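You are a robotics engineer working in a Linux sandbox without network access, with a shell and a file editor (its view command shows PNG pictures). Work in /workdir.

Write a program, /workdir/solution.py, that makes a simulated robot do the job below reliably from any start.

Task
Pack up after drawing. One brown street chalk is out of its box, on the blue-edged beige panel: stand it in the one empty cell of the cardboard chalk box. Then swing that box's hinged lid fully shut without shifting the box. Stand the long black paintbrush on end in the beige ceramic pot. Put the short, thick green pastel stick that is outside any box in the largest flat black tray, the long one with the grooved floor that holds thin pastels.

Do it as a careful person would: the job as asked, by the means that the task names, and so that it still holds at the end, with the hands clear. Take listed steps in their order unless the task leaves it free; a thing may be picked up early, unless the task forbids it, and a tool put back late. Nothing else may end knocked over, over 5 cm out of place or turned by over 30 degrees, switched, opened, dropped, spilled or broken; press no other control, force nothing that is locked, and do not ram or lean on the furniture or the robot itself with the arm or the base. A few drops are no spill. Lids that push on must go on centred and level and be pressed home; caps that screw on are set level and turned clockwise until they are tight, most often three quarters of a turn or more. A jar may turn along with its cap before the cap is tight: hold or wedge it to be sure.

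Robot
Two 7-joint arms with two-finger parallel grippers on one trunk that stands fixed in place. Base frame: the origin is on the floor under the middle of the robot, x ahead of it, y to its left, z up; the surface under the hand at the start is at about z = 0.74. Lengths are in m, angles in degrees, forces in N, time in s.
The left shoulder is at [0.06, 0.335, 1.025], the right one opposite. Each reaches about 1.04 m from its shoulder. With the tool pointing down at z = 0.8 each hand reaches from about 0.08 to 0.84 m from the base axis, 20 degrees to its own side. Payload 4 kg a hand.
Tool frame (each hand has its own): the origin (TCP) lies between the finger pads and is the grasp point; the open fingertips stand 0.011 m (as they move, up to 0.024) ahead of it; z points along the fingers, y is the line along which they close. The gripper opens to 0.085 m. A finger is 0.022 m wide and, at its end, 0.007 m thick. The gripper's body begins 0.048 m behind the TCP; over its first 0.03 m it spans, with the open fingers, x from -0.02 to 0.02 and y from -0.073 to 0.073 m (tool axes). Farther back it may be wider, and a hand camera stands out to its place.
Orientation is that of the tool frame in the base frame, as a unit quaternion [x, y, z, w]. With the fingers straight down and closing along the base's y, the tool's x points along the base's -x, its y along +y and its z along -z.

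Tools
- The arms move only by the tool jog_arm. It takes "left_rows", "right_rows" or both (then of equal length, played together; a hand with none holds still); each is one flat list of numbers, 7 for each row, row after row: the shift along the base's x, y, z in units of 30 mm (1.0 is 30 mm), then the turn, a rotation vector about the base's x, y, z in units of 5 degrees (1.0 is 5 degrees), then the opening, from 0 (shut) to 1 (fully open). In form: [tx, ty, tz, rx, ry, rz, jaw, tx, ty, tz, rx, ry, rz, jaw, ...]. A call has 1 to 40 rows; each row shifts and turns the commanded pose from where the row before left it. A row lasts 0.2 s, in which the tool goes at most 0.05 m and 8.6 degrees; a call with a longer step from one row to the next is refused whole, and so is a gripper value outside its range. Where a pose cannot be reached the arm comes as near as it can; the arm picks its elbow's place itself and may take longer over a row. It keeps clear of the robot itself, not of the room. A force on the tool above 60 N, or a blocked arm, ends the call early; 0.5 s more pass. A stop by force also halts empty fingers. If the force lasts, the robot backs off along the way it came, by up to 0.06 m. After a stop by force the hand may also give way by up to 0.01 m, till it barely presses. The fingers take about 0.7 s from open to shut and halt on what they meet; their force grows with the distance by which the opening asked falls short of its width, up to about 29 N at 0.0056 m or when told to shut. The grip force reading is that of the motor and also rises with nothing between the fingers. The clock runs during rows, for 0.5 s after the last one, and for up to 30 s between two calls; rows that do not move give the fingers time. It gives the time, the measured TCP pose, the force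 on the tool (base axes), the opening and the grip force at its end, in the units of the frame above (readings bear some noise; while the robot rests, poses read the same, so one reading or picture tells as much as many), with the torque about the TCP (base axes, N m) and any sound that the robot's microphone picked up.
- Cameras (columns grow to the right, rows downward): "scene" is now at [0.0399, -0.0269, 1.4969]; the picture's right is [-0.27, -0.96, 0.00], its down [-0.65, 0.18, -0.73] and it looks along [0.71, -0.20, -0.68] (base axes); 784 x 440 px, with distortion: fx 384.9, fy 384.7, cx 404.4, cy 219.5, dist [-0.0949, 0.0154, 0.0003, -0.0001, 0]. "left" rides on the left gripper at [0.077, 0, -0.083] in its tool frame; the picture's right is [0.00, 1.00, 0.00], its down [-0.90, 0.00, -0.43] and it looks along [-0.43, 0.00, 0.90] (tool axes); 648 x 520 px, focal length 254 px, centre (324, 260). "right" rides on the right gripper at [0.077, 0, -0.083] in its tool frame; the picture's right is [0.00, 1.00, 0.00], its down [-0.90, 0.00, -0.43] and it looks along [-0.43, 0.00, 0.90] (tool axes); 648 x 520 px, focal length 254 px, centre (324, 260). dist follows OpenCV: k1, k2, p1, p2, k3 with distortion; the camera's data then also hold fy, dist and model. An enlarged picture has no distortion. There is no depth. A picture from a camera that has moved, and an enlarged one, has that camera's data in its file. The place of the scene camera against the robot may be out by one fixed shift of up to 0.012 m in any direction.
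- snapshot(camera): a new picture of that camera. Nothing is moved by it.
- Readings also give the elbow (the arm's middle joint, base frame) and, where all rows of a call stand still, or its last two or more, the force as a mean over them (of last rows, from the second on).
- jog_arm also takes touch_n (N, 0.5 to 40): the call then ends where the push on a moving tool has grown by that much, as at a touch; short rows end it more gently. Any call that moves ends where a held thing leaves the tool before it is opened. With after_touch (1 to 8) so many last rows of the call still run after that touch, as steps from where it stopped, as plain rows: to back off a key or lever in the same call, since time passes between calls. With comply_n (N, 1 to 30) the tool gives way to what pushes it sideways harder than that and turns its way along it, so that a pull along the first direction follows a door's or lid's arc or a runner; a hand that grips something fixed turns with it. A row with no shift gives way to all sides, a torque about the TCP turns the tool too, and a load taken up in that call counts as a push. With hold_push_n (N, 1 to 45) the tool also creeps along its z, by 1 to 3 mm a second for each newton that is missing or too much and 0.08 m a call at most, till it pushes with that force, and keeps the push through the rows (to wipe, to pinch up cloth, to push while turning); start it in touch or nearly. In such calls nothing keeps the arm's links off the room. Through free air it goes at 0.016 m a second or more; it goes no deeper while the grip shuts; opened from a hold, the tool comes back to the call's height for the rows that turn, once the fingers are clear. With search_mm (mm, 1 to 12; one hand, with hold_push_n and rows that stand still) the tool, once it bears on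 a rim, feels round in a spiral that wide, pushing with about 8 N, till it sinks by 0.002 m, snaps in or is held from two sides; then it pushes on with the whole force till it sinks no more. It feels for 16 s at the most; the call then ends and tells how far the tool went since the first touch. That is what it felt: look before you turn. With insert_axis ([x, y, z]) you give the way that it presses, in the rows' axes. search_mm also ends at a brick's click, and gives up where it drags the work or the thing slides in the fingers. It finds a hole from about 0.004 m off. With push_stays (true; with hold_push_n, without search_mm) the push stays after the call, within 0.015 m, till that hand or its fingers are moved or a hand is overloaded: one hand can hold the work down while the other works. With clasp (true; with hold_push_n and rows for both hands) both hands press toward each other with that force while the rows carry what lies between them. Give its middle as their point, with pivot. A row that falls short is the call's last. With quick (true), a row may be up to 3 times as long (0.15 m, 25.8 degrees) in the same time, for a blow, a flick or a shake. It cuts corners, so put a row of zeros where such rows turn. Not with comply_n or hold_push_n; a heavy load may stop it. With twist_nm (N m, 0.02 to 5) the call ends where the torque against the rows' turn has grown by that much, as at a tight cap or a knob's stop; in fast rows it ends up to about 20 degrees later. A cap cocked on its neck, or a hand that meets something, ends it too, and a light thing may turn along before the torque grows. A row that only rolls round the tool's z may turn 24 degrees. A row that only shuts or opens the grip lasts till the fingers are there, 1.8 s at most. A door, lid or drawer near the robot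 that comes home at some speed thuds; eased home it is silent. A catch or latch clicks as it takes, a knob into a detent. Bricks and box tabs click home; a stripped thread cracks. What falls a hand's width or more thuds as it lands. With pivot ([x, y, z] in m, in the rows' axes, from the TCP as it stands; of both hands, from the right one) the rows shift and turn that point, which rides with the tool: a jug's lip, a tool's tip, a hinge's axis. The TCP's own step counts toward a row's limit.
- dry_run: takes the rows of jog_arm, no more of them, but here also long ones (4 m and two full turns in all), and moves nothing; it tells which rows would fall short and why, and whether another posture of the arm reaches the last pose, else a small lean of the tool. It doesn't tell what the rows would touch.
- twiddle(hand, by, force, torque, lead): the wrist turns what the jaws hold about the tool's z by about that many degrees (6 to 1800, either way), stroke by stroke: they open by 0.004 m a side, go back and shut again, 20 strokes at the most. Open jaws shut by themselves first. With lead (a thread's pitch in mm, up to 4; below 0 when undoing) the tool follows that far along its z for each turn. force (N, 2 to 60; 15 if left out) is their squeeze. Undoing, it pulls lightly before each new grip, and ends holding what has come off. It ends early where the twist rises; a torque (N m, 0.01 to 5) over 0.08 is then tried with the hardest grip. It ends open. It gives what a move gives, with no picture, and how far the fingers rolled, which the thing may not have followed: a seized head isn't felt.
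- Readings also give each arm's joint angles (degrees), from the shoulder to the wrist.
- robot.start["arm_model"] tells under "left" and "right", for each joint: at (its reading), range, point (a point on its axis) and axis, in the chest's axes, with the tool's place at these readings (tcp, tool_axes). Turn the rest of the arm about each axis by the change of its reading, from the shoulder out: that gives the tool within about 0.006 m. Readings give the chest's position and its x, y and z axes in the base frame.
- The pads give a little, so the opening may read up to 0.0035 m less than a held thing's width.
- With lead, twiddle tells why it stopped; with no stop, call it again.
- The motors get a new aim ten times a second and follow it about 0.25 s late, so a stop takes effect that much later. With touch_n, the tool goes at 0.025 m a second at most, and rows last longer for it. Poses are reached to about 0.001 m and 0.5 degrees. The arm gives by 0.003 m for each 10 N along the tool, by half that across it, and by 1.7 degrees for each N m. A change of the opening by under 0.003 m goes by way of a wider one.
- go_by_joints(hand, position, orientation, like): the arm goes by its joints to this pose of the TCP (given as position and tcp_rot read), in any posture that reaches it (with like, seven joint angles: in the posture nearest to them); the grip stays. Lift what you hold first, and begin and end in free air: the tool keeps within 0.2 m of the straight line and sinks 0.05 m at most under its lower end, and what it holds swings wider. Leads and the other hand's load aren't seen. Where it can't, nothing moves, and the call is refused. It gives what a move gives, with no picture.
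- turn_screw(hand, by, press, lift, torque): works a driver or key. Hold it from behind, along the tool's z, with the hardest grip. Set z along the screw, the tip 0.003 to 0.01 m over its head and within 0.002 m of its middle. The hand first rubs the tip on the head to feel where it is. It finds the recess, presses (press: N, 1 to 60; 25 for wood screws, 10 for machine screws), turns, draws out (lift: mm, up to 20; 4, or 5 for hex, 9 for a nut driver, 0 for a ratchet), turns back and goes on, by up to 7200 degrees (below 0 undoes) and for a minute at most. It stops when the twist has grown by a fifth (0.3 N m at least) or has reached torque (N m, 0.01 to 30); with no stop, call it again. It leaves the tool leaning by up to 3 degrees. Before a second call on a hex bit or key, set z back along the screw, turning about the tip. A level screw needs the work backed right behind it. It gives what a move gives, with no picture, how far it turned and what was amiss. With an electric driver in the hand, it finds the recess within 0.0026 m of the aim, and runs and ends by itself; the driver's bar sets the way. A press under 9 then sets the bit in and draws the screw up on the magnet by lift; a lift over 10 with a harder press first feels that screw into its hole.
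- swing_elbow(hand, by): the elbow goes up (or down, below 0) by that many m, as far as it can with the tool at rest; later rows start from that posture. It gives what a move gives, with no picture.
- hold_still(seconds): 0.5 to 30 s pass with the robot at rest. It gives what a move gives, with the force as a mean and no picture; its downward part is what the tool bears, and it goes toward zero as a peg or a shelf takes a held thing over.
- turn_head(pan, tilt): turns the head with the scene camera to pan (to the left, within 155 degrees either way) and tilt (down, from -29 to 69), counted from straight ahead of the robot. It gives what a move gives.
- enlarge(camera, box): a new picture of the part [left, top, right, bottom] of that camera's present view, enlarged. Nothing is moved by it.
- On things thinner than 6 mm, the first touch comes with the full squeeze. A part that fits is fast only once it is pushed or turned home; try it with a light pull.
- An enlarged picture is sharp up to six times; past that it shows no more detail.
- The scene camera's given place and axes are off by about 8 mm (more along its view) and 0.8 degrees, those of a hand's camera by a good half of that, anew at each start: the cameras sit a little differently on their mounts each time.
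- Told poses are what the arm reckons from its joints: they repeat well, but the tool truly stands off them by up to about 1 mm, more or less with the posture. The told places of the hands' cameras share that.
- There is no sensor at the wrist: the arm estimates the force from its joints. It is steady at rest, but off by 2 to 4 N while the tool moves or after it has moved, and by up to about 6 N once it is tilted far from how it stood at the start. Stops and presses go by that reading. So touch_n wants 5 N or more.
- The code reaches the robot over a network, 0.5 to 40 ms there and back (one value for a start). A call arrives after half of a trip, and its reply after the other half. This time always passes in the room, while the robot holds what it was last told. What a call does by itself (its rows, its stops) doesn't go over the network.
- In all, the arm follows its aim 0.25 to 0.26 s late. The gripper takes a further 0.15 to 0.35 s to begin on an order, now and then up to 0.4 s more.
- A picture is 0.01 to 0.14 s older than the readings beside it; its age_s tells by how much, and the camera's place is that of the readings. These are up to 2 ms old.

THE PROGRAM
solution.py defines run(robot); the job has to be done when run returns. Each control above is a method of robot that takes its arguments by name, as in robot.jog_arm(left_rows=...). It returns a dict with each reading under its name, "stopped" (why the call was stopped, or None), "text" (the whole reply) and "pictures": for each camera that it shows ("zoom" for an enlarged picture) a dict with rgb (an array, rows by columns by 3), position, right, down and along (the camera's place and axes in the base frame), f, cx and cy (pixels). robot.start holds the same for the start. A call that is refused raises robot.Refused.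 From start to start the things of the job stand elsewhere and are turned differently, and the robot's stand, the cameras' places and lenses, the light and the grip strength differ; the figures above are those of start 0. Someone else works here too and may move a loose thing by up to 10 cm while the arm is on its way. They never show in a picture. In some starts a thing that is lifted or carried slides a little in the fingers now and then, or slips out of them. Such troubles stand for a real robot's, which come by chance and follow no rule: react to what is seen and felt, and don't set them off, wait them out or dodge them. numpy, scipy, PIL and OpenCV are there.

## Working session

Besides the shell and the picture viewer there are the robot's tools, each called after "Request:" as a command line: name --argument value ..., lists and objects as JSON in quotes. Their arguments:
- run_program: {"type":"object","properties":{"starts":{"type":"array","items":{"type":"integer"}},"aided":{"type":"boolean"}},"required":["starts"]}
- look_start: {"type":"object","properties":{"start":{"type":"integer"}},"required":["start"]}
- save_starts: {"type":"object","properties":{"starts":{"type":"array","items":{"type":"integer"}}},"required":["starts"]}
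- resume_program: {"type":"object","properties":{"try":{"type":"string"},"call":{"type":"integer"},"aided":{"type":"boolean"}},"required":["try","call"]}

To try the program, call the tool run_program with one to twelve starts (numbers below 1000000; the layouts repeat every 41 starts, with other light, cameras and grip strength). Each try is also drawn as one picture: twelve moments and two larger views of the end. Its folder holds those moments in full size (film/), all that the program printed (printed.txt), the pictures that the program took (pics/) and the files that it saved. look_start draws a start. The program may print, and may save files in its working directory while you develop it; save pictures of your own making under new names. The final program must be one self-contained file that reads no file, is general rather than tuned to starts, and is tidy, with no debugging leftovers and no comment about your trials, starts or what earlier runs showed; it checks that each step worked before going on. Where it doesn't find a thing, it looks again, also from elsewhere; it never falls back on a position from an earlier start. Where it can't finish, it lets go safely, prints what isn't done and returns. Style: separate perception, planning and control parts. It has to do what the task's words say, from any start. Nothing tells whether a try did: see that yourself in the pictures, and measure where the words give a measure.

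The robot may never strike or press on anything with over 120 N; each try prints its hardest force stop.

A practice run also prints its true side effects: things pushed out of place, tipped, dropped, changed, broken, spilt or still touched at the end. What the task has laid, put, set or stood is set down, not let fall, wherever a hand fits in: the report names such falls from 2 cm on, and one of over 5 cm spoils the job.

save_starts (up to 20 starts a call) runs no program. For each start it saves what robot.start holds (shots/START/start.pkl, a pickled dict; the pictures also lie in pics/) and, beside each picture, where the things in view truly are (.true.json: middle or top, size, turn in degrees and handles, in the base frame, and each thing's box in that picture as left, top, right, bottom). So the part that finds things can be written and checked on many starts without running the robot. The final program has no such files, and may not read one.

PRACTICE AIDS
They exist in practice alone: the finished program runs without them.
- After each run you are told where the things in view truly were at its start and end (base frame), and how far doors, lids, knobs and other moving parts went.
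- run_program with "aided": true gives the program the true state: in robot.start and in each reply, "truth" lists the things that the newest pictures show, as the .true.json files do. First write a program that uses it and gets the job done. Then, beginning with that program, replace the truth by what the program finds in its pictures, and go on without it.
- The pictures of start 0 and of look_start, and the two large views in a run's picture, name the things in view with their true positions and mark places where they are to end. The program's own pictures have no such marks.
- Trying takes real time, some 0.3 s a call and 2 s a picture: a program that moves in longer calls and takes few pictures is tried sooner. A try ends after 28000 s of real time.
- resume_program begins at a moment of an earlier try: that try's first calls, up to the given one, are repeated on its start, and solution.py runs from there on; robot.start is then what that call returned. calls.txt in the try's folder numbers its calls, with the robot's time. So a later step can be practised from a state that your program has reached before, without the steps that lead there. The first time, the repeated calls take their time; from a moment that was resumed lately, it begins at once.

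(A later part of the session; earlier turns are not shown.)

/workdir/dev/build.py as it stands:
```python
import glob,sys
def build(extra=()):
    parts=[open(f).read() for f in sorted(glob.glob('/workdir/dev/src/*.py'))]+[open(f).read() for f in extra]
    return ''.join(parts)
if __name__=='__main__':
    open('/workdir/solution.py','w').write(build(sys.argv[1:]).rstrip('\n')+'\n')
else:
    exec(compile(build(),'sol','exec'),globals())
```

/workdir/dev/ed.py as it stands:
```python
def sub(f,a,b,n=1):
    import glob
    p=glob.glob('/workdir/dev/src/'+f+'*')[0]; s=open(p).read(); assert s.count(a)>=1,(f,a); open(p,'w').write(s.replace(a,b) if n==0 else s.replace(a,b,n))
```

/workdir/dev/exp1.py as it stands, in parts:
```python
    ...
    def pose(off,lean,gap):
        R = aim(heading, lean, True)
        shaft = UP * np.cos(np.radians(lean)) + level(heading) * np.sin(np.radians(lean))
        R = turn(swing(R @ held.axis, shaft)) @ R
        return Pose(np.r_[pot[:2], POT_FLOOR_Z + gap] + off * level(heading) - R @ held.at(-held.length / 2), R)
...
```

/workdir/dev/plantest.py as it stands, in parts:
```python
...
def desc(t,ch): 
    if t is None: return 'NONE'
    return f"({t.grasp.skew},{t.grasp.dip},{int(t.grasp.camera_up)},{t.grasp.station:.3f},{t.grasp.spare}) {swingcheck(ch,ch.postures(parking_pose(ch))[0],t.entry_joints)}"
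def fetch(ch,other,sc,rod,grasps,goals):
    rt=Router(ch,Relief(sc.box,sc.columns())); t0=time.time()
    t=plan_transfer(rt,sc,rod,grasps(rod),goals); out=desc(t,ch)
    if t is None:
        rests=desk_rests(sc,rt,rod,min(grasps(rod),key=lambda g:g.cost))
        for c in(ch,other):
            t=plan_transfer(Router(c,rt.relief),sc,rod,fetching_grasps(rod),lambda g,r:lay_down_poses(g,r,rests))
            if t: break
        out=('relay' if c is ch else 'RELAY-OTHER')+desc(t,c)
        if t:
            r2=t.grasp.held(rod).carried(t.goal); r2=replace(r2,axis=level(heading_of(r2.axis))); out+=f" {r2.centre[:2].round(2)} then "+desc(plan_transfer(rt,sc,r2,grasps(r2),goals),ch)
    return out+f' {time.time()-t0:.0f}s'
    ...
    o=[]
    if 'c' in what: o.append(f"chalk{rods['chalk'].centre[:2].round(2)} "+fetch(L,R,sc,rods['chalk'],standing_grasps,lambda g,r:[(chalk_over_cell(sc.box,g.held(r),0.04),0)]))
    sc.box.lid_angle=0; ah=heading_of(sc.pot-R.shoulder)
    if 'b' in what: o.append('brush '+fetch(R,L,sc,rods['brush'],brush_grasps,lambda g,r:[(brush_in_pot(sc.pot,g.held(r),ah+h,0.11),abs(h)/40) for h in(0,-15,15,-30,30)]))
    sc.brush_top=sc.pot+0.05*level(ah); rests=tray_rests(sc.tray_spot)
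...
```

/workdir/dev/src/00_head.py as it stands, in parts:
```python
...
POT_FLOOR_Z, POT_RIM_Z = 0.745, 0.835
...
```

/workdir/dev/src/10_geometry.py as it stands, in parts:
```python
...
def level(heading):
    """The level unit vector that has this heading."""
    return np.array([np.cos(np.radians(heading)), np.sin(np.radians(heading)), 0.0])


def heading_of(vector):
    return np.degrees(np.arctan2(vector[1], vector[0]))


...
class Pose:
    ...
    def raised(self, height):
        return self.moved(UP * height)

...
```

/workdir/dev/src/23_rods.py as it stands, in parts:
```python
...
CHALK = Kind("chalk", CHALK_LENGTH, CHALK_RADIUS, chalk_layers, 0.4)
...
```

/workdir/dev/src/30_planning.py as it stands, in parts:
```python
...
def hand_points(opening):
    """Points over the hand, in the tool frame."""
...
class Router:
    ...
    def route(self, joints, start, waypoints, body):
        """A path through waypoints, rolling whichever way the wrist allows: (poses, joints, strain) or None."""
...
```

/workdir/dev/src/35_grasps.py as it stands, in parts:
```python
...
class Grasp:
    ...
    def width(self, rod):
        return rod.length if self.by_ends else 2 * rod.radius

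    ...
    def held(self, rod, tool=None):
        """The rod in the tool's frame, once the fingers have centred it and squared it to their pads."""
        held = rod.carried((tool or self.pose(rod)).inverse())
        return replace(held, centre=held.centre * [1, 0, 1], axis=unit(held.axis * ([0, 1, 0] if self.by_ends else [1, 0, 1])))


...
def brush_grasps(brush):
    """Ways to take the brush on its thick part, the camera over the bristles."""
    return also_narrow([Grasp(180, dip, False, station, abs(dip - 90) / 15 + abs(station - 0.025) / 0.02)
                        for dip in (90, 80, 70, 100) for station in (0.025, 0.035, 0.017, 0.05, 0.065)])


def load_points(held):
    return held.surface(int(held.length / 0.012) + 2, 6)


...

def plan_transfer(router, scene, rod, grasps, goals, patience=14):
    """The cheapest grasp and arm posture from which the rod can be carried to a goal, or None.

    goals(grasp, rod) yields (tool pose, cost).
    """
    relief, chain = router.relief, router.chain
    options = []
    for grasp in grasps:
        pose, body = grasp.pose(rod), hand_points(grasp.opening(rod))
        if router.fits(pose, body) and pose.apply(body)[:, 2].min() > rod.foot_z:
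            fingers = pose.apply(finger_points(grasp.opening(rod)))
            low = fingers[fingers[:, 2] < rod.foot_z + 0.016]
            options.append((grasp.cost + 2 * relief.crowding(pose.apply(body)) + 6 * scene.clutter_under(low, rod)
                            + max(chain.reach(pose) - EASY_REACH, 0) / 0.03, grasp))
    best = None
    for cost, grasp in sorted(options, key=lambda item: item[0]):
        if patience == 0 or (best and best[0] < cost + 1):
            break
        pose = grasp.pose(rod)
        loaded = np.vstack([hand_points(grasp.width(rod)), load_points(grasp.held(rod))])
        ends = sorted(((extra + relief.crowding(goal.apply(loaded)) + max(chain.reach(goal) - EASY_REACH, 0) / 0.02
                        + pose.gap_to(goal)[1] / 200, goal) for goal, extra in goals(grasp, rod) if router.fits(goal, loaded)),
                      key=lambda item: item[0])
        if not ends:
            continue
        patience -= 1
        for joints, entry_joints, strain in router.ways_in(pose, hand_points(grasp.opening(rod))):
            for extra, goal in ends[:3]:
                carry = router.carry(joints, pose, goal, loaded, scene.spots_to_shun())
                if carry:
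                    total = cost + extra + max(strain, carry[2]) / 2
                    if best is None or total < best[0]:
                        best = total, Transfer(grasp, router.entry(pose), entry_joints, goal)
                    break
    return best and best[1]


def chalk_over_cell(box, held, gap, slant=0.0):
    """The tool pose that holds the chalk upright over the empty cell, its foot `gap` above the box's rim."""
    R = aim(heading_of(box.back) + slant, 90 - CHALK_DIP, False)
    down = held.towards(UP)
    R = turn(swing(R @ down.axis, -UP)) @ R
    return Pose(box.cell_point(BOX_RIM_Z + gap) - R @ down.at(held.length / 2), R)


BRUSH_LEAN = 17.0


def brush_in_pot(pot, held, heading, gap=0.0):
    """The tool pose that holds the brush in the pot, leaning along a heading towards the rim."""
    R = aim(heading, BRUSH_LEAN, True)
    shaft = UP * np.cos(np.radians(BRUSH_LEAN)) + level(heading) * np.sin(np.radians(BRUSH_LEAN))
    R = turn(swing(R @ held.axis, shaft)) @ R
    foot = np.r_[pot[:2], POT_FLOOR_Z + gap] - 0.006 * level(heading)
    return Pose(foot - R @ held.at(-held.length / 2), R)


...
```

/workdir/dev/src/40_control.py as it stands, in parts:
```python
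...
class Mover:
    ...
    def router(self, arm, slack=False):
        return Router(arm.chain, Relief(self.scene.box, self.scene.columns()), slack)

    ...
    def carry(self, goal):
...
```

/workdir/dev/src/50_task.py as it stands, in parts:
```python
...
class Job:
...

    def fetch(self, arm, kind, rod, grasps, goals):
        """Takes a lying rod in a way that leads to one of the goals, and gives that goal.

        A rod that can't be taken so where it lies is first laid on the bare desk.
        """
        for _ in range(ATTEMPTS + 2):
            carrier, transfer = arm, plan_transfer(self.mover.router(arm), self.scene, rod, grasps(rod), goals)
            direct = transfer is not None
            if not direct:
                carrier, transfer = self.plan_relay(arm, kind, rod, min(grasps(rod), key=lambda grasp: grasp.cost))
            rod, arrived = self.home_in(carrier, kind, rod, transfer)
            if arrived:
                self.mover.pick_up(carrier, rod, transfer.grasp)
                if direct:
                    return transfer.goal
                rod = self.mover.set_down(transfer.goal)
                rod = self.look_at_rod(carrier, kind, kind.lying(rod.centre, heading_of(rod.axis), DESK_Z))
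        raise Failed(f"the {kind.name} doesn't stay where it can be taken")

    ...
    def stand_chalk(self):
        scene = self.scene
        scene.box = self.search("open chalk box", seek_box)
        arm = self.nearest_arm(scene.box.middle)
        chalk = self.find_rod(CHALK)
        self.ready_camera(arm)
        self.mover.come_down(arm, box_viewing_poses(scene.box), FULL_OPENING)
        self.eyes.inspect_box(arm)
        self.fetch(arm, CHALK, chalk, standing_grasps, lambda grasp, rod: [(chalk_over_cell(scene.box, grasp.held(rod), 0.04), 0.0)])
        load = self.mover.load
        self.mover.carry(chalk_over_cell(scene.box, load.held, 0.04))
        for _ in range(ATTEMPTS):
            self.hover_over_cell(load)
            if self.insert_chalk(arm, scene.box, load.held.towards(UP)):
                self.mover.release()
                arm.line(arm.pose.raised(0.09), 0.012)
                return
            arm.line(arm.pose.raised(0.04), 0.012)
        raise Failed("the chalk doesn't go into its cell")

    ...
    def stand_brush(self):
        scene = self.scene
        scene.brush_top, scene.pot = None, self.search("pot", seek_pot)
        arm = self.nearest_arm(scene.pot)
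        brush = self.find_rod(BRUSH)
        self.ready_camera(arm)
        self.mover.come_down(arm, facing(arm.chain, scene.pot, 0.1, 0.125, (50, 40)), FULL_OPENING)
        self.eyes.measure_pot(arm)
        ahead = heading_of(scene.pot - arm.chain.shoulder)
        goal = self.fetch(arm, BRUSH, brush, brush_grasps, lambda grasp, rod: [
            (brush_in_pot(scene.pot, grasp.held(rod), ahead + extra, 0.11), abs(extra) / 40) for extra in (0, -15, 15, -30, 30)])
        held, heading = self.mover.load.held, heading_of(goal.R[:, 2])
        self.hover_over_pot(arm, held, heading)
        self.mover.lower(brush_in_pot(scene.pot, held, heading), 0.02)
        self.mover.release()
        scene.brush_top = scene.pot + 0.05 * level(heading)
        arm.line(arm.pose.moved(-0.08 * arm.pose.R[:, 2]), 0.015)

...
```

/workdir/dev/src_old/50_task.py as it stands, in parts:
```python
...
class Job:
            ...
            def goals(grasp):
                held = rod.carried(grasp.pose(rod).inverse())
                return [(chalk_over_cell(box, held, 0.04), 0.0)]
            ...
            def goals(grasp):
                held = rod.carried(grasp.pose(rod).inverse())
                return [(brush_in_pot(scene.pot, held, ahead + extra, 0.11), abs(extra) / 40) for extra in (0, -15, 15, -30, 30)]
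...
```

```bash
cd /workdir/dev; python3 - <<'EOF'
from ed import sub
sub('35','''BRUSH_LEAN = 17.0
''','''BRUSH_LEAN, BRUSH_FOOT_OFFSET = 11.5, 0.007      # with its foot past the pot's middle, the brush stays this steep
''')
sub('35',"np.r_[pot[:2], POT_FLOOR_Z + gap] - 0.006 * level(heading)","np.r_[pot[:2], POT_FLOOR_Z + gap] + BRUSH_FOOT_OFFSET * level(heading)")
sub('35','abs(dip - 90) / 15 + abs(station - 0.025) / 0.02','abs(dip - 82) / 20 + abs(station - 0.025) / 0.02')
sub('35','''def plan_transfer(router, scene, rod, grasps, goals, patience=14):''','''def plan_transfer(router, scene, rod, grasps, goals, plunge=0.0, patience=14):''')
sub('35','''    goals(grasp, rod) yields (tool pose, cost).
''','''    goals(grasp, rod) yields (tool pose, cost). From the goal the hand has to be able to go down by `plunge`.
''')
sub('35','''                if carry:
                    total''','''                if carry and router.route(carry[1], goal, [goal.raised(-plunge)], hand[hand[:, 2] < -0.03]):
                    total''')
sub('35','''        pose = grasp.pose(rod)
        loaded = np.vstack([hand_points(grasp.width(rod)), load_points(grasp.held(rod))])''','''        pose, hand = grasp.pose(rod), hand_points(grasp.width(rod))
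        loaded = np.vstack([hand, load_points(grasp.held(rod))])''')
sub('50','def fetch(self, arm, kind, rod, grasps, goals):','def fetch(self, arm, kind, rod, grasps, goals, plunge=0.0):')
sub('50','rod, grasps(rod), goals)','rod, grasps(rod), goals, plunge)')
sub('50','''        self.fetch(arm, CHALK, chalk, standing_grasps, lambda grasp, rod: [(chalk_over_cell(scene.box, grasp.held(rod), 0.04), 0.0)])
''','''        self.fetch(arm, CHALK, chalk, standing_grasps,
                   lambda grasp, rod: [(chalk_over_cell(scene.box, grasp.held(rod), 0.04), 0.0)], plunge=0.09)
''')
sub('50','for extra in (0, -15, 15, -30, 30)])','for extra in (0, -15, 15, -30, 30)], plunge=0.11)')
sub('50','scene.pot + 0.05 * level(heading)','scene.pot + 0.045 * level(heading)')
s=open('plantest.py').read()
s=s.replace('def fetch(ch,other,sc,rod,grasps,goals):','def fetch(ch,other,sc,rod,grasps,goals,pl=0):').replace('grasps(rod),goals)','grasps(rod),goals,pl)').replace('grasps(r2),goals)','grasps(r2),goals,pl)').replace('0.04),0)]))','0.04),0)],0.09))').replace('(0,-15,15,-30,30)]))','(0,-15,15,-30,30)],0.11))').replace('''{swingcheck''','''h{heading_of(t.goal.R[:,2]):.0f} {swingcheck''')
open('plantest.py','w').write(s)
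EOF
export OMP_NUM_THREADS=1 OPENBLAS_NUM_THREADS=1; (python3 plantest.py 0 c 0 3; python3 plantest.py 0 b $(seq 0 13)) > /tmp/a.txt 2>&1 & python3 plantest.py 0 b $(seq 14 29) > /tmp/b.txt 2>&1; wait; cat /tmp/a.txt /tmp/b.txt | cut -c1-150; python3 build.py spy.py
```

```text
0 chalk[0.97 0.21] relay(90,28,1,0.000,0.026) h-45  [0.85 0.33] then (180,35.0,1,0.027,0.026) h-45  3s
3 chalk[1.   0.18] relay(102,28,1,0.000,0.026) h-47  [0.88 0.3 ] then (180,35.0,1,0.027,0.026) h-45  5s
0 brush (180,90,0,0.017,0.013) h8  1s
1 brush (180,80,0,0.025,0.026) h13  1s
2 brush relay(180,80,1,0.075,0.026) h43  [ 0.52 -0.09] then (180,80,0,0.025,0.026) h8  2s
3 brush (180,80,0,0.025,0.026) h13  2s
4 brush (180,80,0,0.025,0.026) h7  5s
5 brush (180,80,0,0.025,0.026) h5  1s
6 brush (180,90,0,0.025,0.026) h6  1s
7 brush (180,90,0,0.025,0.026) h6  1s
8 brush (180,90,0,0.025,0.026) h7  1s
9 brush (180,90,0,0.025,0.026) h3  1s
10 brush (180,90,0,0.025,0.026) h12  1s
11 brush (180,70,0,0.025,0.026) h3  3s
12 brush relay(0,60,1,-0.045,0.026) h43  [ 0.52 -0.09] then (180,80,0,0.025,0.026) h5  4s
13 brush (180,80,0,0.025,0.026) h2  0s
14 brush (180,80,0,0.025,0.026) h2  1s
15 brush relay(0,90,1,-0.045,0.026) h43  [ 0.52 -0.09] then (180,80,0,0.025,0.026) h6  3s
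16 brush (180,90,0,0.025,0.026) h8  1s
17 brush (180,90,0,0.025,0.026) h9  1s
18 brush (180,70,0,0.025,0.026) h10  2s
19 brush (180,80,0,0.025,0.026) h9  1s
20 brush (180,80,0,0.025,0.026) h8  0s
21 brush (180,70,0,0.025,0.026) h8  3s
22 brush (180,80,0,0.025,0.026) h5  1s
23 brush (180,90,0,0.025,0.026) h0  1s
24 brush (180,80,0,0.025,0.026) h28  1s
25 brush (180,80,0,0.025,0.026) h10  0s
26 brush (180,80,0,0.025,0.026) h-2  1s
27 brush (180,90,0,0.025,0.026) h10  1s
28 brush (180,90,0,0.017,0.026) h4  1s
29 brush (180,80,0,0.025,0.026) h6  1s
```

```bash
cd /workdir; ls; ls dev dev/src runs; wc -l dev/src/*.py solution.py; cat dev/build.py; cat dev/spy.py
```

```text
dev
pics
runs
shots
solution.py
start0
dev:
aided.py
base.py
build.py
ed.py
exp1.py
m.py
mont.py
pk.py
plantest.py
pt.py
spy.py
src
src_old
t.py
tab.py

dev/src:
00_head.py
10_geometry.py
20_views.py
21_outlines.py
22_box.py
23_rods.py
24_desk.py
25_scene.py
30_planning.py
35_grasps.py
40_control.py
45_eyes.py
50_task.py

runs:
003_start0
004_start0
005_start0
006_start0
007_start0
008_start0
009_start0
010_start0
011_start0
012_start0
013_start1
013_start2
013_start3
013_start4
013_start5
013_start6
014_start1
015_start12
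016_start12
016_start2
017_start12
    44 dev/src/00_head.py
   204 dev/src/10_geometry.py
   115 dev/src/20_views.py
   171 dev/src/21_outlines.py
   116 dev/src/22_box.py
   121 dev/src/23_rods.py
   122 dev/src/24_desk.py
    29 dev/src/25_scene.py
   262 dev/src/30_planning.py
   221 dev/src/35_grasps.py
   249 dev/src/40_control.py
   169 dev/src/45_eyes.py
   266 dev/src/50_task.py
  2173 solution.py
  4262 total
import glob,sys
def build(extra=()):
    parts=[open(f).read() for f in sorted(glob.glob('/workdir/dev/src/*.py'))]+[open(f).read() for f in extra]
    return ''.join(parts)
if __name__=='__main__':
    open('/workdir/solution.py','w').write(build(sys.argv[1:]).rstrip('\n')+'\n')
else:
    exec(compile(build(),'sol','exec'),globals())


# ---- development logging ----
import pickle, time, functools, traceback
np.set_printoptions(suppress=True, precision=4, linewidth=220)
class Spy:
    def __init__(s, robot):
        s._r=robot; s.n=0; s.calls=0; s.T={}; s.now={}; s.sh=None; s.tag='start'; s.state=robot.start; s.f=open('log.txt','w'); s.depth=0; s.last={}
        s.note(robot.start,'all')
    def __getattr__(s,name):
        f=getattr(s._r,name)
        if name in('start','Refused'): return f
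        def g(**kw):
            s.calls+=1; r=f(**kw)
            if name in('snapshot','enlarge'): s.note(r,kw['camera'])
            else:
                s.state=r
                if r['stopped']: s.log('STOP',r['stopped'][:110])
                if 'thud' in r['text'] or 'click' in r['text']: s.log('SOUND',[l for l in r['text'].split('\n') if 'thud' in l or 'click' in l])
            return r
        return g
    def log(s,*a): print(f"[{s.state['t']:.0f} c{s.calls} p{s.n}]",' '*s.depth,*a,file=s.f,flush=True)
    def note(s,r,cam):
        T=r.get('truth',[]); now={}
        for t in T:
            if s.sh is None and t['name']=='chalk box lid': s.sh=(np.array(t['pivot'])-[0.691,0.0865,0.816])*[1,1,0]
        for t in T:
            n=t['name']; c=np.array(t.get('centre',t.get('top'))); sh=np.zeros(3) if s.sh is None else s.sh
            if n=='street chalk' and t['tilt']>80 and c[2]<0.783 and np.linalg.norm((c-sh)[:2]-[0.641,0.178])>0.012 and np.linalg.norm((c-sh)[:2]-[0.65,0.127])<0.09: continue
            if n=='soft half stick' and min(np.linalg.norm((c-sh)[:2]-q) for q in([0.686,-0.233],[0.791,0.033]))<0.012: continue
            now.setdefault(n,t)
        s.T.update(now); s.now=now
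        for n,t in now.items():
            v=(t.get('centre',t.get('top')),t.get('yaw'),t.get('tilt'),t.get('now'))
            if v!=s.last.get(n):
                s.last[n]=v; extra=''
                for side in('left','right'):
                    P=Pose(np.array(s.state[side+'_position']),Rotation.from_quat(s.state[side+'_tcp_rot']).as_matrix())
                    if np.linalg.norm(P.p-v[0])<0.08: extra=f"tool{(P.inverse().apply(v[0])*1000).round(1)} w{s.state[side+'_width']}"
                s.log('TRUE',n,*[x for x in v if x is not None],extra)
        for k,p in r['pictures'].items():
            p=dict(p); p['png']=cv2.imencode('.png',p.pop('rgb')[...,::-1],[cv2.IMWRITE_PNG_COMPRESSION,1])[1]
            name=f"{s.n:02d}_{s.tag}_{cam if cam!='all' else k}{'Z' if k=='zoom' else ''}"; s.n+=1
            c=CAMS.get(cam)
            pickle.dump(dict(pic=p,now=now,T=dict(s.T),sh=s.sh,fix=c and (c.fix.p,c.fix.R),desk=c and c.desk,state={k:v for k,v in s.state.items() if k not in('pictures','truth','text')}),open(name+'.pkl','wb'))
CAMS={}
def brief(x):
    if isinstance(x,Rod): return f"Rod({x.centre} h{heading_of(x.axis):.1f} t{x.tilt:.1f})"
    if isinstance(x,Box): return f"Box({x.pose.p[:2]} h{heading_of(x.back):.2f} lid{x.lid_angle} {x.empty_cell})"
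    if isinstance(x,Transfer): g=x.grasp; return f"Grasp({g.skew},{g.dip},{g.camera_up},{g.station:.3f}) j{x.entry_joints.round()} goal{x.goal.p}"
    if isinstance(x,View): return 'V'
    if isinstance(x,Pose): return f"P{x.p}"
    if isinstance(x,Arm): return x.side
    if isinstance(x,(tuple,list)): return '('+', '.join(map(brief,x[:6]))+')'
    if isinstance(x,(float,np.floating)): return f"{x:.3f}"
    return str(x)
def run(robot):
    spy=Spy(robot); G=globals()
    def wrap(f,name,tag):
        def g(*a,**k):
            old=spy.tag
            if tag: spy.tag=name
            spy.depth+=1; t0=time.process_time()
            try: r=f(*a,**k)
            except Failed as e: spy.log(name,'FAILED',e); raise
            finally: spy.depth-=1; spy.tag=old
            dt=time.process_time()-t0
            spy.log(name,'->',brief(r),f'cpu{dt:.0f}' if dt>3 else ''); return r
        return g
    for n in 'seek_box seek_pot pot_near seek_rod seek_tray_spot'.split(): G[n]=wrap(G[n],n,True)
    for n in 'fit_box fit_chalk fit_camera_to_fingers measure_lying measure_lid empty_cells black_in_pot plan_transfer find_tray_spot'.split(): G[n]=wrap(G[n],n,False)
    for c,ns in((Eyes,'survey calibrate inspect_box chalk_at_box box_is_full lid_is_shut measure_pot brush_is_in_pot stick_is_in_tray'),(Job,'look_at_rod straddle insert_chalk stand_chalk shut_lid stand_brush put_stick'),(Mover,'pick_up lower set_down')):
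        for n in ns.split(): setattr(c,n,wrap(getattr(c,n),n,True))
    follow=Arm.follow
    def fol(self,poses,touch=None):
        poses=list(poses); r=follow(self,poses,touch)
        if touch: spy.log('guarded',r,'miss',((self.pose.p-poses[-1].p)*1000).round(1),'at',self.pose.p,'w',self.width)
        return r
    Arm.follow=fol
    job=Job(spy); CAMS.update({c.name:c for c in(job.eyes.head,*job.eyes.hands.values())})
    try: job.run()
    except Exception: traceback.print_exc(); print(traceback.format_exc()[-1200:])
    spy.log('END',{k:v for k,v in vars(job.scene).items() if k not in('clutter','box')})
    print('robot time',spy.state['t'],'calls',spy.calls,'pictures',spy.n)
```

```bash
cd /workdir/dev; cat src/00_head.py src/10_geometry.py src/20_views.py
```

```text
"""Pack up after drawing: chalk into its box, lid shut, brush into the pot, green pastel into the tray.

The parts of this file, in order: measures, geometry, perception (pictures to places), planning
(places to arm paths), control (paths to robot calls) and the task's steps.
Lengths are in metres and angles in degrees; places are in the robot's base frame.
"""
import itertools
from dataclasses import dataclass, replace

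import cv2
import numpy as np
from scipy import ndimage
from scipy.spatial.transform import Rotation

# ======================================================================================
# Measures of the things and of the hand
# ======================================================================================

DESK_Z = 0.74
PANEL_Z = 0.749
WORK_AREA = (0.25, 1.25, -0.75, 0.60)       # x from, x to, y from, y to

CHALK_LENGTH, CHALK_RADIUS, CHALK_BEVEL = 0.0707, 0.0125, 0.0008
STICK_LENGTH, STICK_RADIUS = 0.038, 0.007
BRUSH_LENGTH, BRUSH_RADIUS = 0.22, 0.006

BOX_WIDTH, BOX_DEPTH, BOX_WALL = 0.15, 0.116, 0.002
BOX_COLUMNS, BOX_ROWS = 5, 4
CELL_PITCH, DIVIDER_THICKNESS = (0.0293, 0.0282), 0.0013
BOX_FLOOR_Z, DIVIDER_Z, CHALK_TOP_Z, BOX_RIM_Z = 0.743, 0.8029, 0.8132, 0.815
HINGE_Z, LID_LENGTH = 0.816, 0.119

POT_RADIUS, POT_BORE = 0.0365, 0.032
POT_FLOOR_Z, POT_RIM_Z = 0.745, 0.835

BOWL_RADIUS, BOWL_RIM_Z = 0.076, 0.80
SHARPENER_RADIUS, SHARPENER_TOP_Z = 0.062, 0.862
TRAY_FLOOR_Z = 0.752

FULL_OPENING = 0.085
PAD_HALF_WIDTH, PAD_THICKNESS, PAD_LENGTH = 0.011, 0.007, 0.0375

UP = np.array([0.0, 0.0, 1.0])


# ======================================================================================
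# Geometry
# ======================================================================================

def unit(vector):
    return np.asarray(vector, float) / np.linalg.norm(vector)


def level(heading):
    """The level unit vector that has this heading."""
    return np.array([np.cos(np.radians(heading)), np.sin(np.radians(heading)), 0.0])


def heading_of(vector):
    return np.degrees(np.arctan2(vector[1], vector[0]))


def wrapped(angle, period=360.0):
    return (angle + period / 2) % period - period / 2


def angle_between(a, b):
    return np.degrees(np.arctan2(np.linalg.norm(np.cross(a, b)), np.dot(a, b)))


def turn(vector):
    """The matrix of a rotation vector given in degrees."""
    return cv2.Rodrigues(np.radians(np.asarray(vector, float)))[0]


def turn_vector(matrix):
    return Rotation.from_matrix(matrix).as_rotvec(degrees=True)


def swing(a, b):
    """The rotation vector of the smallest turn from direction a to direction b."""
    axis = np.cross(a, b)
    return axis / max(np.linalg.norm(axis), 1e-12) * angle_between(a, b)


def aim(heading, dip, camera_up):
    """Tool axes for fingers that point along a heading, dipped below level, and close level."""
    ahead, sin, cos = level(heading), np.sin(np.radians(dip)), np.cos(np.radians(dip))
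    z = ahead * cos - UP * sin
    x = (ahead * sin + UP * cos) * (1 if camera_up else -1)
    return np.column_stack([x, np.cross(z, x), z])


def fingertip_lead(opening):
    """How far the fingertips stand ahead of the TCP."""
    return 0.024 - 0.013 * (opening / FULL_OPENING) ** 2.6


@dataclass
class Pose:
    p: np.ndarray
    R: np.ndarray

    def moved(self, shift):
        return Pose(self.p + shift, self.R)

    def raised(self, height):
        return self.moved(UP * height)

    def apply(self, points):
        return np.asarray(points) @ self.R.T + self.p

    def inverse(self):
        return Pose(-self.R.T @ self.p, self.R.T)

    def __matmul__(self, other):
        return Pose(self.apply(other.p), self.R @ other.R)

    def gap_to(self, other):
        """Distance and angle to another pose."""
        return np.linalg.norm(other.p - self.p), np.linalg.norm(turn_vector(other.R @ self.R.T))

    def is_near(self, other, distance, angle):
        return bool(np.all(np.array(self.gap_to(other)) < [distance, angle]))


@dataclass
class Rod:
    """A chalk, a pastel stick or a brush; a brush's axis points to its bristles."""
    centre: np.ndarray
    axis: np.ndarray
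    length: float
    radius: float

    @staticmethod
    def between(start, end, radius):
        return Rod((start + end) / 2, unit(end - start), np.linalg.norm(end - start), radius)

    def at(self, distance):
        return self.centre + np.multiply.outer(distance, self.axis)

    def carried(self, pose):
        return replace(self, centre=pose.apply(self.centre), axis=pose.R @ self.axis)

    def towards(self, direction):
        """The same rod, its axis turned end for end if it points against the direction."""
        return replace(self, axis=self.axis if self.axis @ direction >= 0 else -self.axis)

    @property
    def tilt(self):
        return abs(90 - angle_between(self.axis, UP))

    @property
    def foot_z(self):
        sin = abs(self.axis[2])
        return self.centre[2] - sin * self.length / 2 - np.sqrt(max(1 - sin * sin, 0)) * self.radius

    def surface(self, rings=2, spokes=48):
        side = unit(np.cross(self.axis, UP if abs(self.axis[2]) < 0.9 else level(0)))
        angles = np.linspace(0, 2 * np.pi, spokes, endpoint=False)[:, None]
        ring = self.radius * (np.cos(angles) * side + np.sin(angles) * np.cross(self.axis, side))
        middles = self.at(np.linspace(-0.5, 0.5, rings) * self.length)
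        return (middles[:, None] + ring).reshape(-1, 3)


@dataclass
class Box:
    """The chalk box. Its own x runs along the hinge, its y to the hinge's side, its z is height."""
    pose: Pose
    lid_angle: float = 100.0
    empty_cell: tuple = None

    @staticmethod
    def cell_xy(column, row):
        return (column - (BOX_COLUMNS - 1) / 2) * CELL_PITCH[0], (row - (BOX_ROWS - 1) / 2) * CELL_PITCH[1]

    @staticmethod
    def cells():
        return list(itertools.product(range(BOX_COLUMNS), range(BOX_ROWS)))

    @property
    def back(self):
        return self.pose.R[:, 1]

    @property
    def middle(self):
        return self.pose.apply([0, 0, CHALK_TOP_Z])

    def backing(self, direction):
        """The same box, turned half round if its hinge's side faces against the direction."""
        return self if self.back @ direction >= 0 else replace(self, pose=self.pose @ Pose(np.zeros(3), turn(UP * 180)))

    def cell_point(self, z):
        return self.pose.apply([*self.cell_xy(*self.empty_cell), z])

    def corners(self, margin=0.0):
        x, y = BOX_WIDTH / 2 + margin, BOX_DEPTH / 2 + margin
        return self.pose.apply([[-x, -y, BOX_RIM_Z], [x, -y, BOX_RIM_Z], [x, y, BOX_RIM_Z], [-x, y, BOX_RIM_Z]])

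    def chalks(self):
        return [Rod(self.pose.apply([*self.cell_xy(*cell), CHALK_TOP_Z - CHALK_LENGTH / 2]), UP, CHALK_LENGTH, CHALK_RADIUS)
                for cell in self.cells() if cell != self.empty_cell]

    def lid_point(self, along, radius, angle, off=0.0):
        """A point `radius` from the hinge and `off` outside the lid's face, with the lid at `angle`."""
        sin, cos = np.sin(np.radians(angle)), np.cos(np.radians(angle))
        local = np.broadcast_arrays(along, BOX_DEPTH / 2 - radius * cos + off * sin,
                                    HINGE_Z + radius * sin + off * cos)
        return self.pose.apply(np.stack(local, -1))

    def covers(self, point, margin=0.0):
        x, y, _ = self.pose.inverse().apply(point)
        return abs(x) < BOX_WIDTH / 2 + margin and abs(y) < BOX_DEPTH / 2 + margin


@dataclass
class Grid:
    """A level grid of square cells; rows run along y and columns along x."""
    x0: float
    y0: float
    shape: tuple
    cell: float

    @staticmethod
    def over(x0, x1, y0, y1, cell):
        return Grid(x0, y0, (round((y1 - y0) / cell) + 1, round((x1 - x0) / cell) + 1), cell)

    @staticmethod
    def around(point, reach, cell):
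        return Grid.over(point[0] - reach, point[0] + reach, point[1] - reach, point[1] + reach, cell)

    def point(self, column, row, z):
        return np.stack(np.broadcast_arrays(self.x0 + column * self.cell, self.y0 + row * self.cell, z), -1)

    def points(self, z):
        rows, columns = np.indices(self.shape)
        return self.point(columns, rows, z)

    def index(self, points):
        points = np.asarray(points)
        rows = np.rint((points[..., 1] - self.y0) / self.cell).astype(int)
        columns = np.rint((points[..., 0] - self.x0) / self.cell).astype(int)
        return np.clip(rows, 0, self.shape[0] - 1), np.clip(columns, 0, self.shape[1] - 1)

    def disc(self, radius):
        size = 2 * round(radius / self.cell) + 1
        return cv2.getStructuringElement(cv2.MORPH_ELLIPSE, (size, size))

# ======================================================================================
# Perception: pictures
# ======================================================================================

# How far a camera may be from its told pose: shifts and turns in its own axes.
SCENE_CAMERA_SPREAD = [0.007, 0.007, 0.01, 0.6, 0.6, 0.6]
HAND_CAMERA_SPREAD = [0.003, 0.003, 0.005, 0.3, 0.3, 0.3]


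@dataclass
class View:
    """A picture with its camera, whose x is the picture's right, y its down and z the line of sight."""
    rgb: np.ndarray
    camera: Pose
    focal: np.ndarray
    centre: np.ndarray
    radial: tuple = (0.0, 0.0)
    desk: np.ndarray = None     # the bare desk's colour in this camera

    @staticmethod
    def of(picture):
        axes = np.column_stack([picture["right"], picture["down"], picture["along"]])
        return View(np.asarray(picture["rgb"]), Pose(np.array(picture["position"]), Rotation.from_matrix(axes).as_matrix()),
                    np.array([picture["f"], picture.get("fy", picture["f"])]), np.array([picture["cx"], picture["cy"]]),
                    tuple(picture.get("dist", (0.0, 0.0))[:2]))

    def nudged(self, values):
        """The view with its camera shifted by three values and turned by three more, in its own axes."""
        return replace(self, camera=self.camera @ Pose(values[:3], turn(values[3:6])))

    def project(self, points):
        """Pixel (column, row) of each point; far outside the picture for what the lens can't see."""
        local = (np.asarray(points) - self.camera.p) @ self.camera.R
        flat = local[..., :2] / np.maximum(local[..., 2:], 1e-6)
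        square = np.minimum((flat ** 2).sum(-1, keepdims=True), 4.0)
        return self.centre - 0.5 + self.focal * flat * (1 + self.radial[0] * square + self.radial[1] * square ** 2)

    def shows(self, points, border=1.0):
        pixels = self.project(points)
        return ((pixels > border) & (pixels < np.array(self.rgb.shape[1::-1]) - 1 - border)).all(-1)

    def sample(self, points, image=None):
        return sample_pixels(self.rgb if image is None else image, self.project(points))

    def tones(self, colours):
        """Lightness, redness and blueness of colours, as logarithms against those of the desk."""
        red, green, blue = np.moveaxis(np.log((colours + 3.0) / (self.desk + 3.0)), -1, 0)
        return (red + green + blue) / 3, red - green, blue - green

    def pixel_size(self, point):
        return np.linalg.norm(point - self.camera.p) / self.focal[0]

    def flat(self, grid, z):
        """The colours of the picture, laid flat on a grid at a height; black where the picture ends."""
        points = grid.points(z)
        blur = max(grid.cell / self.pixel_size(points.mean((0, 1))) / 2.5, 0.5)
        colours = self.sample(points, cv2.GaussianBlur(self.rgb.astype(np.float32), (0, 0), blur))
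        return colours * self.shows(points)[..., None]

    def painted(self, grid, z, paint):
        return paint(*self.tones(self.flat(grid, z)))


def sample_pixels(image, pixels):
    """The image's values at an array of rows by columns of (column, row) places."""
    return cv2.remap(image, np.clip(pixels, -1e4, 1e4).astype(np.float32), None, cv2.INTER_LINEAR,
                     borderMode=cv2.BORDER_REPLICATE)


def desk_colour(view, points):
    """The usual colour at points that mostly lie on the bare desk; dark things in front of it are left out."""
    colours = view.sample(points[None, view.shows(points)])[0].astype(float)
    light = colours.mean(1)
    return np.median(colours[light > 0.55 * np.percentile(light, 80)], axis=0)


# Paints: tests on the tones of a picture.

def desk_wood(light, red, blue):
    return (abs(red) < 0.07) & (abs(blue) < 0.09) & (light > -0.55) & (light < 0.3)


def plain_ground(light, red, blue):
    """The desk or the panel, also in shadow or glare."""
    return (abs(red) < 0.16) & (blue > -0.2) & (blue < 0.1 + np.maximum(light, 0) / 2) & (light > -0.8)


def chalk_brown(light, red, blue):
    return (red > 0.16) & (red < 0.8) & (blue < 0.03) & (blue > -0.9 * red - 0.04) & (light < 0.3)


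def pastel_green(light, red, blue):
    return (red < -0.35) & (blue < -0.1) & (light > -1.8)


def pot_beige(light, red, blue):
    return (red > -0.07) & (red < 0.2) & (blue > -0.4) & (blue < 0.07) & (light > -1.6)


def sharpener_teal(light, red, blue):
    return (red < -0.35) & (blue > -0.03) & (blue < 0.3) & (light > -1.8)


def brush_black(light, red, blue):
    return (light < -0.4) & (blue > 0.0) & (red < 0.05)


def vivid(light, red, blue):
    return (np.hypot(red, blue) > 0.45) & (light > -1.2)


def tray_black(light, red, blue):
    return (light < -0.6) & (abs(red + 0.1) < 0.2) & (abs(blue - 0.15) < 0.25)
```

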